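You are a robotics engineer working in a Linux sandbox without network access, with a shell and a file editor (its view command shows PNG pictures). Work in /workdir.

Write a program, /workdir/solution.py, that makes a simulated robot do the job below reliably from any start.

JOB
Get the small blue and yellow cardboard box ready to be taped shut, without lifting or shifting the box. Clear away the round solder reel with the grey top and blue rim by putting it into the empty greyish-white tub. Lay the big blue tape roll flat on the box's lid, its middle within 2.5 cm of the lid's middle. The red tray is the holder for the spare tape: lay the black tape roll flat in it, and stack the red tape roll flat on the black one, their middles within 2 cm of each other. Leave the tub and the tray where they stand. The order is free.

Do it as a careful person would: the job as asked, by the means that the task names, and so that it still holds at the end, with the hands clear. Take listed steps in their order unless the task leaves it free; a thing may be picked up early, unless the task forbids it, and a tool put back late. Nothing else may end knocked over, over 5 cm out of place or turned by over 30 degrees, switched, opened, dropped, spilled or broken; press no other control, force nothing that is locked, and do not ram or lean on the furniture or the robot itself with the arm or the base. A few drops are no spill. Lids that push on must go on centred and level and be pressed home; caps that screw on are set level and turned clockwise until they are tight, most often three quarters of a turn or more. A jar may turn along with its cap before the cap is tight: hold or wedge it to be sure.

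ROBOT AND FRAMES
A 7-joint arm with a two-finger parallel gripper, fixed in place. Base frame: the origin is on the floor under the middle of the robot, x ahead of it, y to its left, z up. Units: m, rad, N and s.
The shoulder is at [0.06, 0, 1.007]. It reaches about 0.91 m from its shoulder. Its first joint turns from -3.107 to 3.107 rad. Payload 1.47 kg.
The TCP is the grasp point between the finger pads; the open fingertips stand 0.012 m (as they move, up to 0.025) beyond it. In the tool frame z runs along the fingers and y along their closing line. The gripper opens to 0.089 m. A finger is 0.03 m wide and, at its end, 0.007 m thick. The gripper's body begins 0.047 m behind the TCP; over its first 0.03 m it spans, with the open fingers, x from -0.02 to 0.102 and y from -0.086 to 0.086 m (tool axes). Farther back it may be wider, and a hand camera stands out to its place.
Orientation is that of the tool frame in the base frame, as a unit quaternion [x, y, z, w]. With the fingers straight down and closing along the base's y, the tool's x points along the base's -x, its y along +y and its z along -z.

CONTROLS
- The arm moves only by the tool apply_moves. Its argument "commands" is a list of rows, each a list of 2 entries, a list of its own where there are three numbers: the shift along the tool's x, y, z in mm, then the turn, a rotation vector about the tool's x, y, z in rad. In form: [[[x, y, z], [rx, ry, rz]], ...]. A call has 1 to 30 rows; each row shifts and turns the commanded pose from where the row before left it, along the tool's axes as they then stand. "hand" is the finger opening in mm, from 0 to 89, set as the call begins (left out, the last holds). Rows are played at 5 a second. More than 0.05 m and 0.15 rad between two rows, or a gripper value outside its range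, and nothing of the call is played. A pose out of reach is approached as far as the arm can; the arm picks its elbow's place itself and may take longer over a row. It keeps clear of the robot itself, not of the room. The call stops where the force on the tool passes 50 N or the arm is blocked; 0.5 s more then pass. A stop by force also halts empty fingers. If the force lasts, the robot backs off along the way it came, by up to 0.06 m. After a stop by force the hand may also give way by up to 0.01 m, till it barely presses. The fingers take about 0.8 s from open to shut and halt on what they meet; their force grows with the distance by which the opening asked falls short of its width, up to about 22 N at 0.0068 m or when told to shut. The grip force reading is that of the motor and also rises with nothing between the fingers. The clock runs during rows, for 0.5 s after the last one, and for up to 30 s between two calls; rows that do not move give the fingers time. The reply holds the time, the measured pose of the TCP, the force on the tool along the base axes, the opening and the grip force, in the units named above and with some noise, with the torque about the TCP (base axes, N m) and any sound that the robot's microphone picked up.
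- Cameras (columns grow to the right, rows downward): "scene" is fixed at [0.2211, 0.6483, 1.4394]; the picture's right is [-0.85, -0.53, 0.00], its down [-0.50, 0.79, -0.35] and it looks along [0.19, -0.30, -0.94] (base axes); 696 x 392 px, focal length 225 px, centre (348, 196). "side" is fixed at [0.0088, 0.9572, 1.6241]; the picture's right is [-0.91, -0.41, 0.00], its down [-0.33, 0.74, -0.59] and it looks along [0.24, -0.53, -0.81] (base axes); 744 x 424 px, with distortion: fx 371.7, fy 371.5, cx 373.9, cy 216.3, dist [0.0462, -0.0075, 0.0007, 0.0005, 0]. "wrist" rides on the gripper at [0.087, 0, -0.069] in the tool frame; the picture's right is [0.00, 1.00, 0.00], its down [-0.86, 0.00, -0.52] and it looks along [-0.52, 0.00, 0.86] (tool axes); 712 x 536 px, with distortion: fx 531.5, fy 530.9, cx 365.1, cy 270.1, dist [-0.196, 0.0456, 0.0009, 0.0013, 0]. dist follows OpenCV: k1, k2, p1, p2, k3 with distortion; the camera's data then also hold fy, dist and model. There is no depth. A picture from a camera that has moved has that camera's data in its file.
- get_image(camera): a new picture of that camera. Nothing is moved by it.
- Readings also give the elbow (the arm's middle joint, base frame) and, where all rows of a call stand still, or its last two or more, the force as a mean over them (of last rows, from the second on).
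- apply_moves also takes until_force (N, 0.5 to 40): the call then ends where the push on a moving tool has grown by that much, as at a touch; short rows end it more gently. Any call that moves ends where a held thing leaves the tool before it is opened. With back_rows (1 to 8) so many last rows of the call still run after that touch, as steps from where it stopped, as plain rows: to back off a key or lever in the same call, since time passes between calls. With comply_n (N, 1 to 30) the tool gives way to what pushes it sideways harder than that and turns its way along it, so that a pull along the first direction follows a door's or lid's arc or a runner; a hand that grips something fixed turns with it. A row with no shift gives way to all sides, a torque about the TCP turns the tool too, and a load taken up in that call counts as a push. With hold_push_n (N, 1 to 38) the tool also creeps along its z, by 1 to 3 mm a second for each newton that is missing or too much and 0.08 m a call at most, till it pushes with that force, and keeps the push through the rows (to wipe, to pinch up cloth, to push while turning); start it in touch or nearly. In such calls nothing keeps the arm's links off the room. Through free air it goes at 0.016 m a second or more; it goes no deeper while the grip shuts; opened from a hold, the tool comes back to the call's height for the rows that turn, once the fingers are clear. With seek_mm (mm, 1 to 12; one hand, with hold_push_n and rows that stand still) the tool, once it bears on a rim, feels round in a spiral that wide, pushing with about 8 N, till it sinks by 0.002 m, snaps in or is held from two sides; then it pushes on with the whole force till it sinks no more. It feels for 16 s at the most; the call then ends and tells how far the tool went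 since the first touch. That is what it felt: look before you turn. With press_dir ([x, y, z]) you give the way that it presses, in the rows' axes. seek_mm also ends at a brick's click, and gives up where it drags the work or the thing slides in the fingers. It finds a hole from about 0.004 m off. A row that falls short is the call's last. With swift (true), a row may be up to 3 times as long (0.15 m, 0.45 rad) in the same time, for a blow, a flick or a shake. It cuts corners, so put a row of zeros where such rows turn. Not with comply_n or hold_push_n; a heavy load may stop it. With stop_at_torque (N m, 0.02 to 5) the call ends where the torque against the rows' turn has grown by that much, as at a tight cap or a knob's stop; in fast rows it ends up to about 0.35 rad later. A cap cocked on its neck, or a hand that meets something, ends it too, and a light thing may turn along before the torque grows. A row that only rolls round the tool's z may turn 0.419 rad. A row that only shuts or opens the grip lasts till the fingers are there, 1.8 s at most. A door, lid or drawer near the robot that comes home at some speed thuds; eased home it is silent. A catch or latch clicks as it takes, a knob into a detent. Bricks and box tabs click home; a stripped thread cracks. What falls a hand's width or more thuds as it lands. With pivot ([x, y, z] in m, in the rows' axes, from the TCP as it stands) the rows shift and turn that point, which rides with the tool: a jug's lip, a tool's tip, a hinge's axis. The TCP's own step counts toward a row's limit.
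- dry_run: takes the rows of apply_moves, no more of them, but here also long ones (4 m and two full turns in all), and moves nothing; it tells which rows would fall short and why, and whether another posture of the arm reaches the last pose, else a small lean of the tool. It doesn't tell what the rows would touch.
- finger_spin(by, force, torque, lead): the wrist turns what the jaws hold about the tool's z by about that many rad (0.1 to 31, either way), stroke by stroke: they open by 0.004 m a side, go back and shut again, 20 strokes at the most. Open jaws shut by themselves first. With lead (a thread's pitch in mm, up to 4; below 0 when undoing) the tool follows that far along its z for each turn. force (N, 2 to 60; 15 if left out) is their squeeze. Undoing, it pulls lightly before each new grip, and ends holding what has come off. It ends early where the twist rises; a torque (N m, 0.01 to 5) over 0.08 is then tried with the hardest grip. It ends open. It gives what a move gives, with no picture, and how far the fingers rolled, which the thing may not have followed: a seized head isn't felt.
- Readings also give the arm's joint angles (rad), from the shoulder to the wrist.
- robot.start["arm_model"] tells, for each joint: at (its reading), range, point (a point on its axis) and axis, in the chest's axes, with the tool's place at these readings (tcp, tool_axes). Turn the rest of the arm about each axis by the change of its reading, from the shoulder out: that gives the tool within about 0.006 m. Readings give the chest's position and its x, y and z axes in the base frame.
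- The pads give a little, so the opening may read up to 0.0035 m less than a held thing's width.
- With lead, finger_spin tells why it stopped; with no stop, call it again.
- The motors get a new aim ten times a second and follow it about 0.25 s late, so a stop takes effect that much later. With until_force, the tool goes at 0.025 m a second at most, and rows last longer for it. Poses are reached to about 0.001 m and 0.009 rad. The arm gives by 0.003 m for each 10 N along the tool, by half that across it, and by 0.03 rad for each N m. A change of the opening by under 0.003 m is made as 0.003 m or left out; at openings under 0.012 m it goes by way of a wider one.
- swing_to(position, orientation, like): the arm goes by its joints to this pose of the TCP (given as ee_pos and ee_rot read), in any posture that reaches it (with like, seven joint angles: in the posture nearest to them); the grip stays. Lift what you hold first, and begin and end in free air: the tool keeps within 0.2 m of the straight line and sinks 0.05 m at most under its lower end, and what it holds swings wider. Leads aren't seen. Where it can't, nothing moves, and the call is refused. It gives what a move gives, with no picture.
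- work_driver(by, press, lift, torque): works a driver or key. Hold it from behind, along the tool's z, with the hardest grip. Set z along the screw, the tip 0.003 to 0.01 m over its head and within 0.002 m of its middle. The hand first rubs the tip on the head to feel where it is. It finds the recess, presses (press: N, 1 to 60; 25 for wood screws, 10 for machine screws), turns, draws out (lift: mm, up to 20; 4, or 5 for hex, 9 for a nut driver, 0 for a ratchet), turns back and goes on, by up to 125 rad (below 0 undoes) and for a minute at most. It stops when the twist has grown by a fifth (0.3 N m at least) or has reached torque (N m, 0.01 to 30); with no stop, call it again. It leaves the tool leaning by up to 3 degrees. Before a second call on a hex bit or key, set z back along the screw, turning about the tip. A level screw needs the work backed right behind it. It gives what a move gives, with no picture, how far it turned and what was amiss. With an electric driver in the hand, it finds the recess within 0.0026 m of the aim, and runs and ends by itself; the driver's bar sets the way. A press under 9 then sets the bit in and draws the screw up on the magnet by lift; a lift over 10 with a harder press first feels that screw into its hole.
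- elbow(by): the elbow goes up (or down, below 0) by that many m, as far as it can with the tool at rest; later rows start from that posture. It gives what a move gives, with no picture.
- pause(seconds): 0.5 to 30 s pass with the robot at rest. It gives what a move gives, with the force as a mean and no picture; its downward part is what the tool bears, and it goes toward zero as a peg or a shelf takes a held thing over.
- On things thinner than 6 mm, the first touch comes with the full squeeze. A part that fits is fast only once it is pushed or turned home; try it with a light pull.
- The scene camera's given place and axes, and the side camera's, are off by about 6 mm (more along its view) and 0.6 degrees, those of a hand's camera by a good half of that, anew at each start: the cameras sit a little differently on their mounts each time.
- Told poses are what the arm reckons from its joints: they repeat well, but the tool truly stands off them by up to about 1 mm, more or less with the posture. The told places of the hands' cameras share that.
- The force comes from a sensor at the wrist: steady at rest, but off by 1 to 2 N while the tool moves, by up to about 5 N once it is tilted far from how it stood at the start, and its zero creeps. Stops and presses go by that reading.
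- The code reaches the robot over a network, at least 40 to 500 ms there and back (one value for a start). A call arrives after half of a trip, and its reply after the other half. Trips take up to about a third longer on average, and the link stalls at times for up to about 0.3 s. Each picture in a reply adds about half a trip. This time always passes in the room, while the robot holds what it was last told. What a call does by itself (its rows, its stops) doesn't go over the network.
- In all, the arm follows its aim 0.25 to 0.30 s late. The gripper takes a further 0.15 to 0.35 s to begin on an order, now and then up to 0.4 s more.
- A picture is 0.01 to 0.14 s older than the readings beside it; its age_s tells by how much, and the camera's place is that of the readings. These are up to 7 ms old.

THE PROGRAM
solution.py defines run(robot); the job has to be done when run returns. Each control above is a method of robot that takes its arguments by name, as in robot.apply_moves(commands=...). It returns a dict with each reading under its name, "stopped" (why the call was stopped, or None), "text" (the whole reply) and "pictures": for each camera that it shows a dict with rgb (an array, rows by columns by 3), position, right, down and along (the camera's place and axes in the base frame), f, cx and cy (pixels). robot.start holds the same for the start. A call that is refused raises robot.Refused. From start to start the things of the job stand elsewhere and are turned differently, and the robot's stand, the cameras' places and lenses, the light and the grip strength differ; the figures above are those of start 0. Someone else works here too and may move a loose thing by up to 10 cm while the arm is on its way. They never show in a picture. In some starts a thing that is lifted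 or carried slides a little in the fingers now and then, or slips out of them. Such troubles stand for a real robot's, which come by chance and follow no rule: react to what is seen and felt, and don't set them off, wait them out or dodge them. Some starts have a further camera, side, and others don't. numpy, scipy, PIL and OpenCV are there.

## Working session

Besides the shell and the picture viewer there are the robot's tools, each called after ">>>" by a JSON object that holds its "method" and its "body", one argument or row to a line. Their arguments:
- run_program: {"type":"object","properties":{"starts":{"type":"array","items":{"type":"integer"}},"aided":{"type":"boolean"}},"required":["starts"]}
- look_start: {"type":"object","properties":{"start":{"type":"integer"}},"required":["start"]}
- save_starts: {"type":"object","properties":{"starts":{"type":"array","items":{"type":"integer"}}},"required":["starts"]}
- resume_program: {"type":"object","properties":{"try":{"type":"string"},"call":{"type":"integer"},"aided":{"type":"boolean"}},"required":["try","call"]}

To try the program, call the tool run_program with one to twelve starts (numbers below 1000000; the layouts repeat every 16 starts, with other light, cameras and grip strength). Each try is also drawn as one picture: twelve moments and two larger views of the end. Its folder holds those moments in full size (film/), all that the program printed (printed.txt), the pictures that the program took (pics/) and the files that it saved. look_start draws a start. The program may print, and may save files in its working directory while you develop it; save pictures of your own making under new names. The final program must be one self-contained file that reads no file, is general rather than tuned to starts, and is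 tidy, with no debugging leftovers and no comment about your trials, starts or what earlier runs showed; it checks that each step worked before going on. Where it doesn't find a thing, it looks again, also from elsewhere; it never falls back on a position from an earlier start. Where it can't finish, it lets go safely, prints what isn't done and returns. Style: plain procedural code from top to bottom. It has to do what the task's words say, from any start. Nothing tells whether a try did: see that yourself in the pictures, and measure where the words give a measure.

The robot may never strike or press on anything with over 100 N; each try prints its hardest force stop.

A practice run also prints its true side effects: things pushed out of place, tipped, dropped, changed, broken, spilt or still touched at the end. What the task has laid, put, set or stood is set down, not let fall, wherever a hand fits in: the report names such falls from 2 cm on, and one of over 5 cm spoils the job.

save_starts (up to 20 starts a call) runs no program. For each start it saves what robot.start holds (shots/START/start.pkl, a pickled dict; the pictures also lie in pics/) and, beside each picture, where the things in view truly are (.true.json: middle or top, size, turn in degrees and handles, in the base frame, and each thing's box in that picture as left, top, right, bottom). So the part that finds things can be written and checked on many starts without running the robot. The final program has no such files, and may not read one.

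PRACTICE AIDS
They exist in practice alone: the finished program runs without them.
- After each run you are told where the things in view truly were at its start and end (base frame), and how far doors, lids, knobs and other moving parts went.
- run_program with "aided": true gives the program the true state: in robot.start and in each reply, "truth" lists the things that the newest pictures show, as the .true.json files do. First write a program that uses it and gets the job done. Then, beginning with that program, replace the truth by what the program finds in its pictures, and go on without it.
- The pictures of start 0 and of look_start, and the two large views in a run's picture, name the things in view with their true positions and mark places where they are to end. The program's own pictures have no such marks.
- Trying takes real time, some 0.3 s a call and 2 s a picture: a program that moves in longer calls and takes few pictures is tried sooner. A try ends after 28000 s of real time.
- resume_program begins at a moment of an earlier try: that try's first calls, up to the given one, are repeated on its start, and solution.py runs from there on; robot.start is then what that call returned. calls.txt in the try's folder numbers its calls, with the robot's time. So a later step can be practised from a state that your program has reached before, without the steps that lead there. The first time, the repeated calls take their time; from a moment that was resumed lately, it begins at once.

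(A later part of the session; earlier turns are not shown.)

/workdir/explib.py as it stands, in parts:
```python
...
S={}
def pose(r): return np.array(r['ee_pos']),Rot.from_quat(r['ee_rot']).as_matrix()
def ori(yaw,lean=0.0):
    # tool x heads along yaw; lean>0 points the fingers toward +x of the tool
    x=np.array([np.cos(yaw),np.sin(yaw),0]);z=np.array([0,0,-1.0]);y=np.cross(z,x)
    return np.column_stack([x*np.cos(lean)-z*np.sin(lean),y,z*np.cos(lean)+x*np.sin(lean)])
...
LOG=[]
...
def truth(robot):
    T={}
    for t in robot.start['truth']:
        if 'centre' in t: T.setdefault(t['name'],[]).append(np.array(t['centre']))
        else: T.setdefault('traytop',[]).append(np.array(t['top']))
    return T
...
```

```bash
cd /workdir; cut -c1-330 runs/003_start7/printed.txt; cat > logm.py <<'E'
import pickle,sys,cv2,numpy as np
L=pickle.load(open(sys.argv[1]+'/log.pkl','rb'))
sel=sys.argv[3:] 
ims=[]
for n,r in L:
    if sel and n not in sel: continue
    for c,p in r['pictures'].items():
        im=cv2.resize(p['rgb'][:,:,::-1].copy(),(712,536)); cv2.putText(im,n,(5,25),0,.8,(0,255,255),2); ims.append(im)
k=int(sys.argv[2])
while len(ims)%k: ims.append(ims[0]*0)
cv2.imwrite('tmp/a.png',np.vstack([np.hstack(ims[i:i+k]) for i in range(0,len(ims),k)]))
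E
python3 logm.py runs/003_start7 3 tub_top tub_obl reel_top reel_obl blue_top t0_top; cp tmp/a.png tmp/b.png;  python3 logm.py runs/003_start7 3 pregrip lift over over2 down end
```

```text
go [0.25 0.4  1.  ] err [ 0.1 -1.  -0.4] [ 0.0038  0.0023 -0.0028] t 2.4 F [0.2, 0.4, 0.3] open 0.0888 0.0 None []
go [0.25 0.4  1.  ] err [-0.1  0.1 -0.8] [-0.001   0.0018  0.0029] t 4.6 F [-0.1, -0.1, -0.1] open 0.0888 0.1 None []
go [0.0769 0.5727 0.8961] err [0.6273 0.9667 0.4103] [-0.0028 -0.0061  0.002 ] t 6.6 F [0.9, 0.0, 0.2] open 0.0888 0.1 None []
go [0.0785 0.6274 0.9404] err [-0.183  -0.7966 -0.5958] [ 0.0009  0.0015 -0.001 ] t 8.0 F [0.1, -0.1, 0.1] open 0.0888 0.1 None []
go [0.0783 0.6266 1.0198] err [-0.2 -1.  -0.8] [ 0.0023  0.0029 -0.0009] t 9.3 F [-0.2, 0.0, -0.6] open 0.0888 0.0 None []
go [0.2993 0.4266 0.8781] err [0.4274 0.79   2.8103] [-0.0039 -0.0005 -0.0006] t 11.7 F [0.0, -0.1, -0.4] open 0.0888 0.0 None []
go [0.326  0.4743 0.9224] err [ 0.3756 -0.407  -0.4958] [-0.0002  0.0007  0.0005] t 13.1 F [-0.1, -0.5, 0.2] open 0.0888 0.0 None []
go [0.3264 0.4739 1.0019] err [-1.  -0.1 -0.6] [ 0.0008  0.0034 -0.0022] t 14.2 F [0.0, -0.1, -0.3] open 0.0888 0.0 None []
go [0.1461 0.4703 0.8511] err [ 0.394  -0.0425  0.8103] [0.001  0.0018 0.0029] t 16.1 F [-0.4, -0.1, -0.7] open 0.0888 0.1 None []
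go [0.156  0.5241 0.8954] err [-0.3539 -0.1355  0.1042] [-0.0065 -0.0015  0.0003] t 17.7 F [-0.3, -0.6, -0.1] open 0.0888 0.1 None []
go [0.1556 0.524  0.9755] err [ 0.3  0.2 -0.8] [ 0.0035 -0.001   0.001 ] t 18.9 F [0.1, 0.2, -0.4] open 0.0888 0.0 None []
go [0.5295 0.3233 0.8451] err [0.4305 1.8126 0.5103] [ 0.0029  0.0012 -0.0055] t 21.9 F [-0.5, 0.3, -0.2] open 0.0888 0.0 None []
go [0.5745 0.3543 0.8894] err [ 0.3897 -0.8035 -0.9958] [-0.0033 -0.0062  0.0063] t 23.4 F [0.0, 0.1, -0.5] open 0.0888 0.0 None []
go [0.5749 0.3535 0.9684] err [-0.3 -0.6  0.5] [ 0.0046  0.0043 -0.0033] t 24.7 F [0.4, 0.1, 0.5] open 0.0888 0.1 None []
go [0.318 0.46  0.882] err [ 0.1 -0.3 -0.7] [-0.0037  0.0024  0.0008] t 27.0 F [0.2, -0.3, -0.2] open 0.0748 0.1 None []
go [0.318  0.46   0.7894] err [-0.1     0.7    -0.1271] [-0.001   0.0017 -0.002 ] t 28.3 F [-0.3, -0.3, 0.0] open 0.0748 0.1 None []
hand 0 30.2 0.0564 25.8 [0.0, 0.1, 0.1] [0.3179, 0.4606, 0.7895] None
go [0.318 0.46  0.862] err [0.  0.1 1.1] [ 0.001  -0.0017 -0.002 ] t 31.6 F [-0.1, 0.0, -0.9] open 0.0564 25.9 None []
go [0.078 0.611 0.86 ] err [0.4 0.9 0.1] [-0.     -0.0028  0.0017] t 34.0 F [0.5, 0.2, -0.9] open 0.0564 25.8 None []
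go [0.078 0.611 0.821] err [0.1 1.  0.6] [0.     0.     0.0017] t 35.7 F [0.0, -0.2, -1.0] open 0.0564 25.7 None []
go [0.078 0.611 0.76 ] err [ 0.6  1.2 41.4] [ 0.0028 -0.      0.0017] t 39.2 F [-0.3, -0.5, 0.6] open 0.0564 25.5 stopped in row 14: the force on the tool changed by as much as was asked; the commanded pose now lies on the row's line, as far along as the tool got []
[{'name': 'solder reel', 'centre': [0.079, 0.611, 0.774], 'size': [0.057, 0.057, 0.024], 'yaw': 163.0, 'tilt': 0, 'foot_top_z': [0.762, 0.786]}, {'name': 'white parts tub', 'centre': [0.08, 0.613, 0.75], 'size': [0.084, 0.082, 0.06], 'yaw': 127.0, 'tilt': 0, 'foot_top_z': [0.72, 0.78]}, {'name': 'blue tape roll', 'centre': [0.15
hand 62 41.1 0.062 0.9 [0.8, 0.5, 1.6] [0.0785, 0.6122, 0.8011] None
t: 41.1
ee_pos: [0.0785, 0.6122, 0.8011]
ee_rot: [0.718, 0.697, -0.001, -0.001]
contact_force: [0.8, 0.5, 1.6]
mean force: [0.41, -0.21, 1.75]
ft_torque: [0.03, -0.06, 0.0]
opening: 0.062
grip_force: 0.9
joint angles: [1.585, 0.667, -0.056, 1.59, 0.045, 0.885, -0.028]
elbow: [0.0599, 0.2219, 1.2048]
joints allow a turn about the tool's z of: [2.269, -3.491]
chest position: [-0.0, 0.0, 1.007]
chest axes: [[1.0, 0.0, 0.0], [0.0, 1.0, 0.0], [0.0, 0.0, 1.0]]
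go [0.078 0.611 0.9  ] err [-0.2 -0.5 -2.5] [ 0.0042 -0.0015  0.0002] t 43.3 F [0.0, 0.0, 0.0] open 0.0616 0.0 None []
```

View /workdir/tmp/b.png

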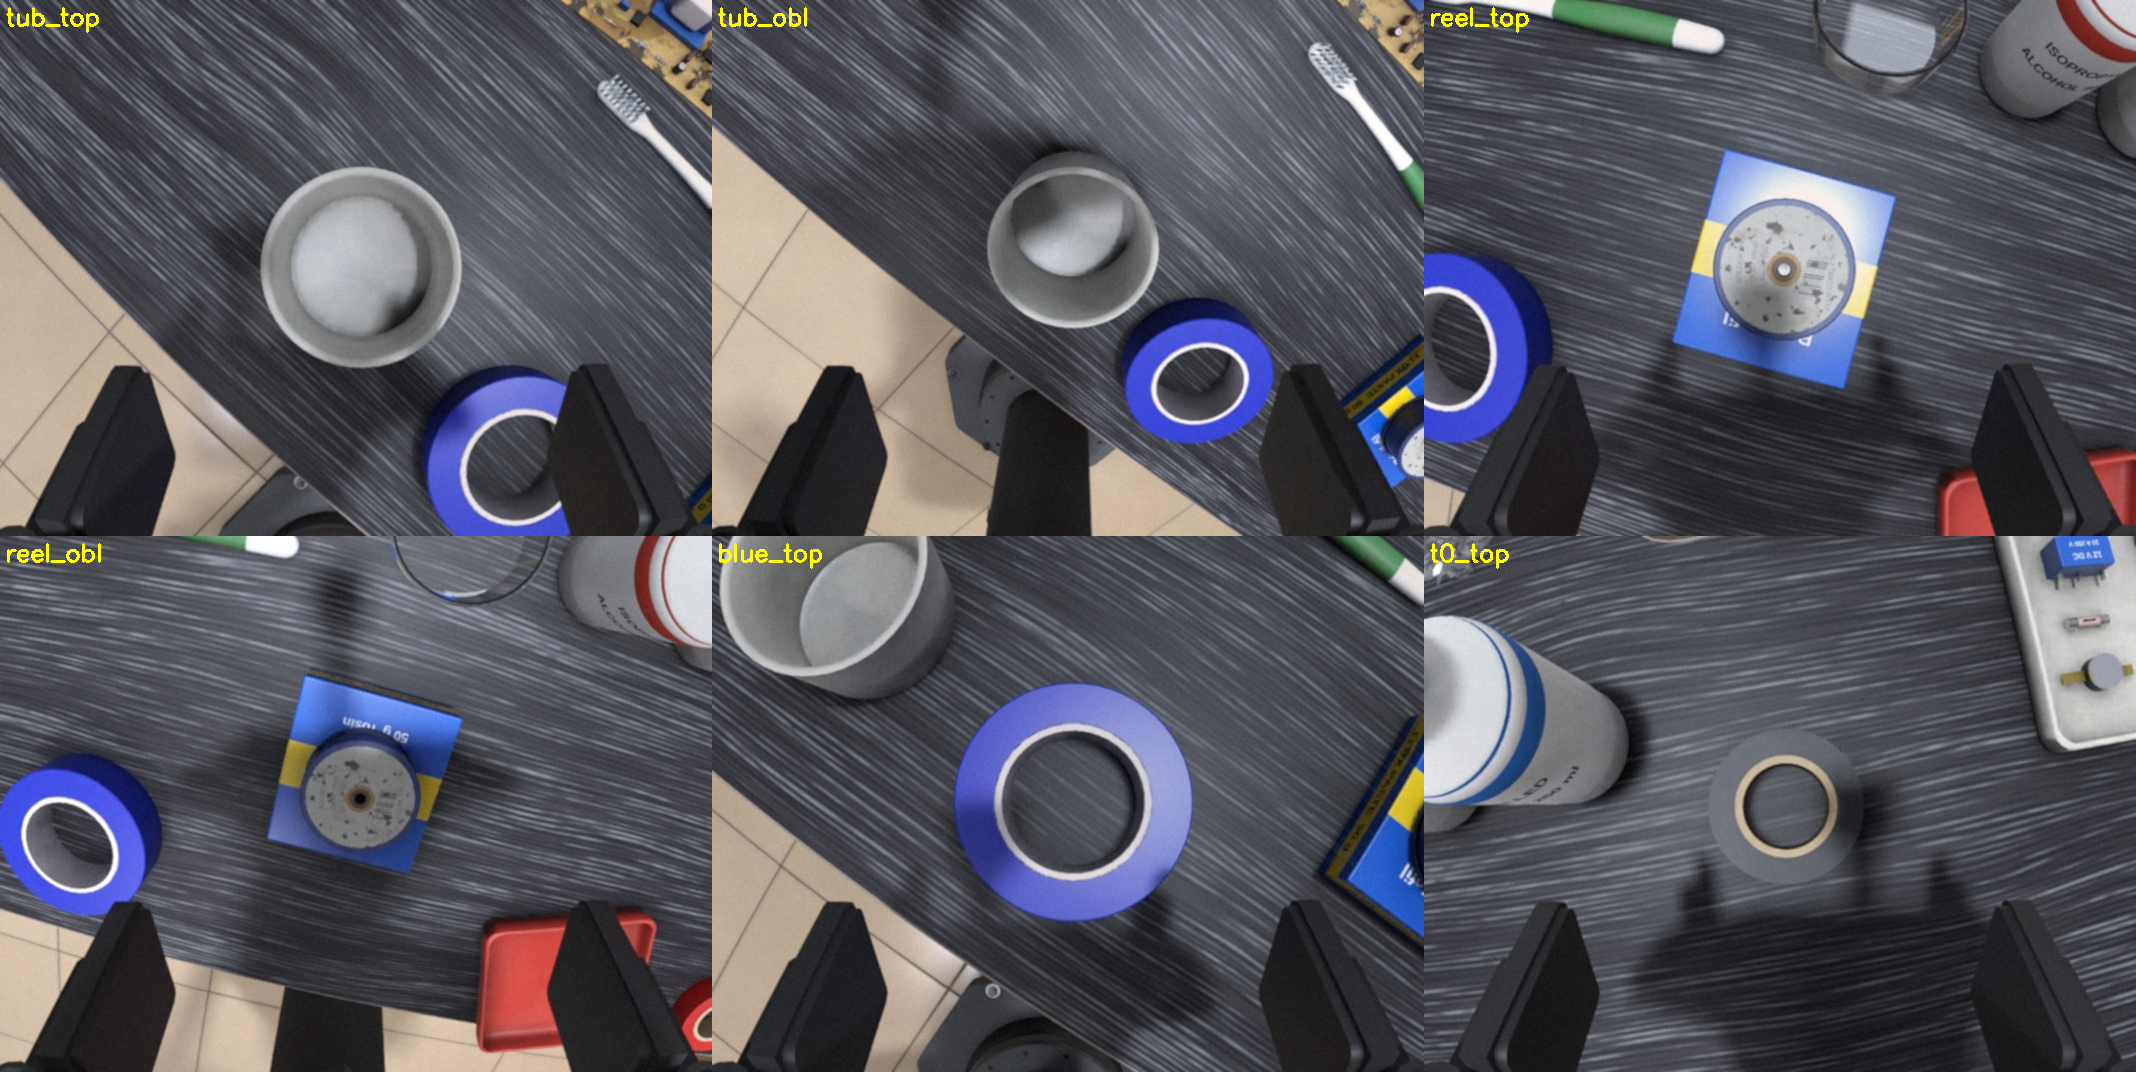

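View /workdir/tmp/a.png

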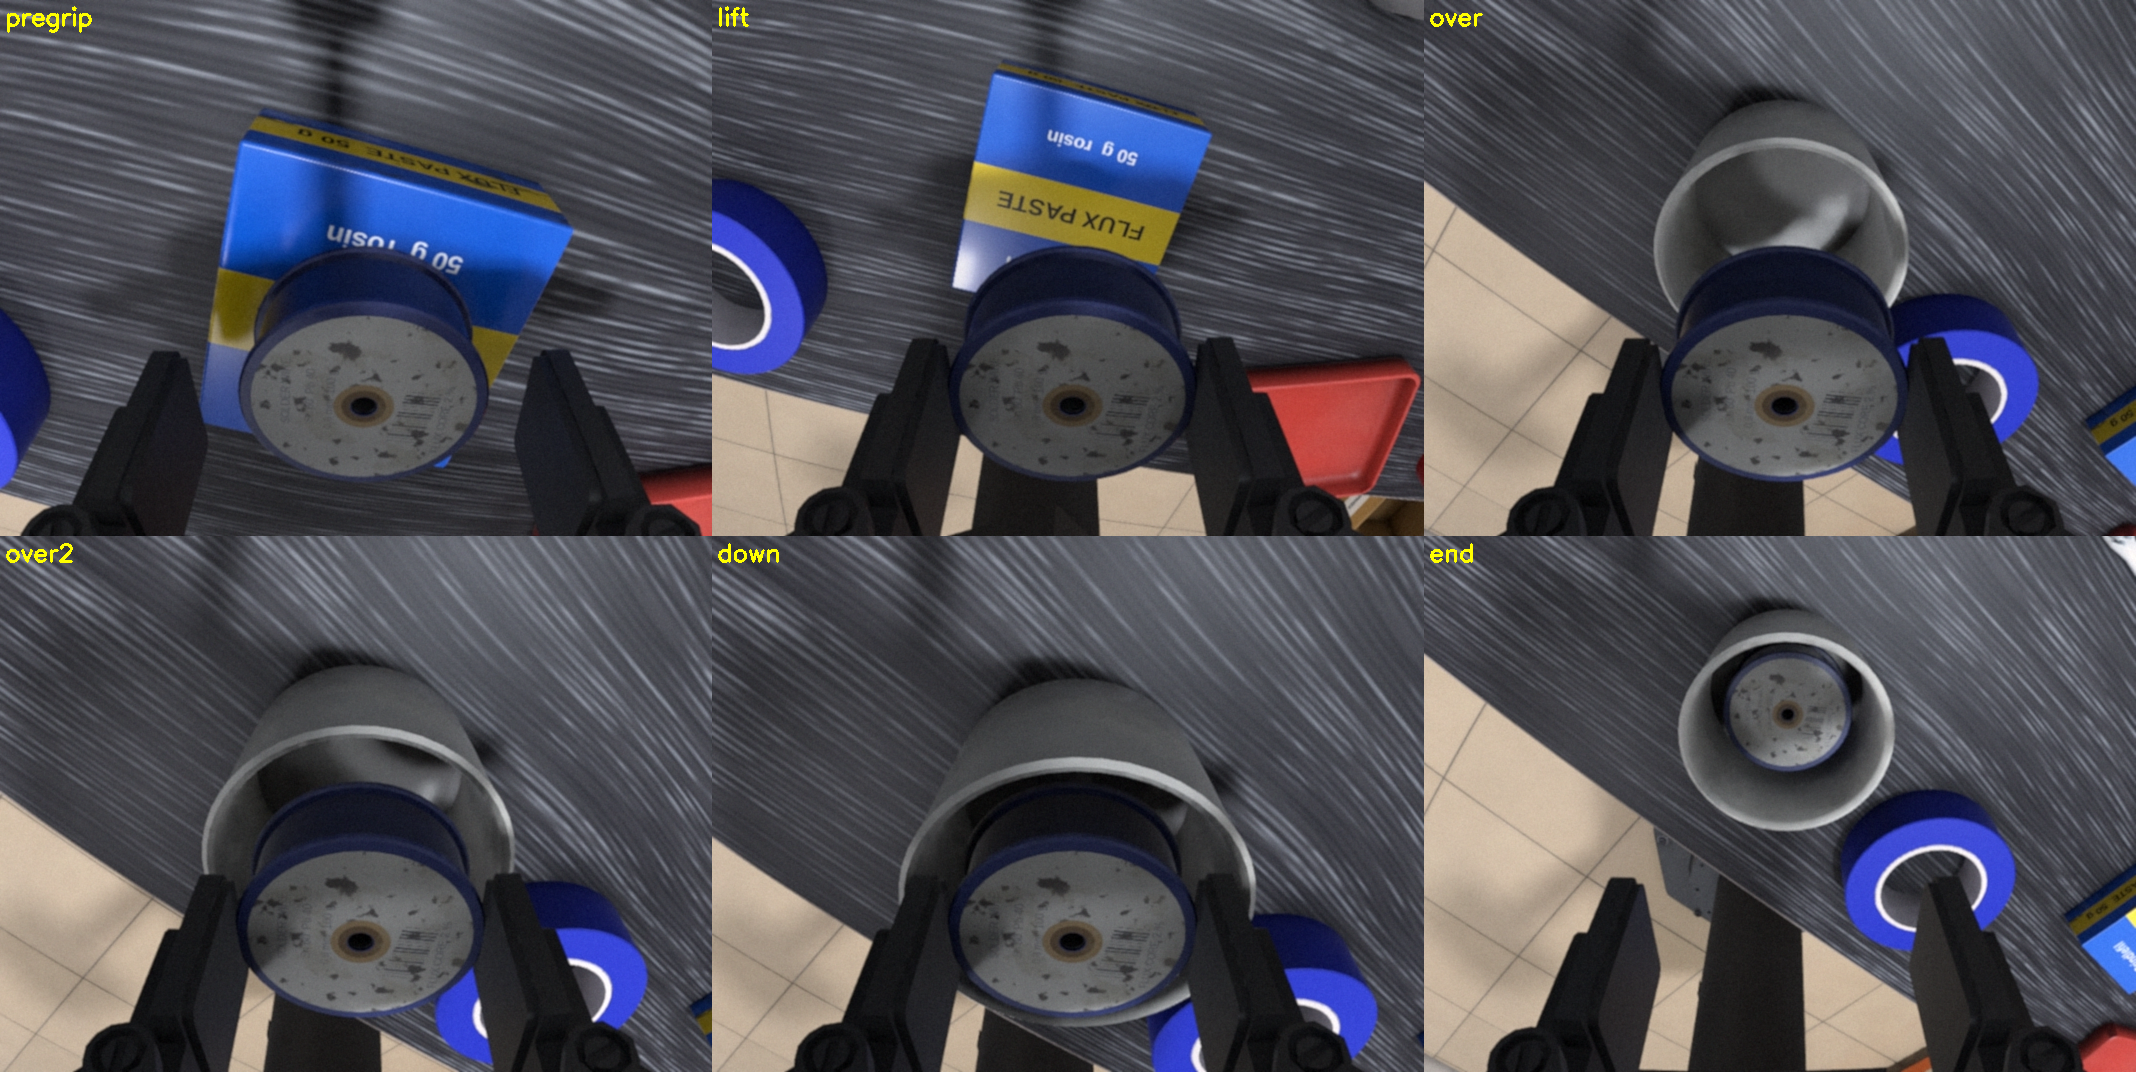

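```bash
cd /workdir; cat >> explib.py <<'E'
def goq(robot,q,step=0.045,turn=0.13,**kw):
    q=np.array(q,float); q0=S['q']
    n=max(1,int(np.ceil(max(np.linalg.norm(q[:3]-q0[:3])/step,np.linalg.norm(q[3:]-q0[3:])/turn))))
    p,R=pose(S['r']); rows=[]
    for i in range(1,n+1):
        qi=q0+(q-q0)*i/n; Ri=ori(*qi[3:])
        rows.append([list(map(float,R.T@(qi[:3]-p)*1000)),list(map(float,Rot.from_matrix(R.T@Ri).as_rotvec()))]); p,R=qi[:3],Ri
    rows.append([[0,0,0],[0,0,0]])
    for i in range(0,len(rows),30):
        S['r']=robot.apply_moves(commands=rows[i:i+30],**kw)
    S['q']=q
    p1,R1=pose(S['r'])
    print('goq',q,'err',(p1-p)*1000,Rot.from_matrix(R.T@R1).as_rotvec(),'t',S['r']['t'],S['r']['joint angles'],S['r']['stopped'])
def snap2(robot,name):
    r=robot.get_image(camera='wrist'); r['reading']={k:v for k,v in S['r'].items() if k not in('pictures','truth')}
    LOG.append((name,r))
E
cat explib.py - > solution.py <<'E'
def run(robot):
    S['r']=robot.start
    S['q']=np.r_[robot.start['ee_pos'],np.pi,0]
    T=truth(robot)
    for a in (90,65,40,15):
        a=np.radians(a)
        goq(robot,[0.06+0.56*np.cos(a),0.56*np.sin(a),1.115,a,0.54]); snap2(robot,'survey')
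    az=lambda p:np.arctan2(p[1],p[0]-0.06)
    for n,P in (('t0',T['insulating tape'][0]),('t1',T['insulating tape'][-1]),('tray',T['traytop'][0]),('reel',T['solder reel'][0]),('blue',T['blue tape roll'][0]),('tub',T['white parts tub'][0])):
        r=np.hypot(P[0]-0.06,P[1]); lean=float(np.clip((r-0.68)*3.9,0,0.54))
        z=0.92 if n in('t0','t1') else 0.88 if n!='blue' else 0.85
        goq(robot,[P[0],P[1],max(z,0.92),az(P),lean])
        if z<0.92: goq(robot,[P[0],P[1],z,az(P),lean])
        snap2(robot,n)
        if z<0.92: goq(robot,[P[0],P[1],0.92,az(P),lean])
    pickle.dump(LOG,open('log.pkl','wb'))
E
```

```text
(no output)
```

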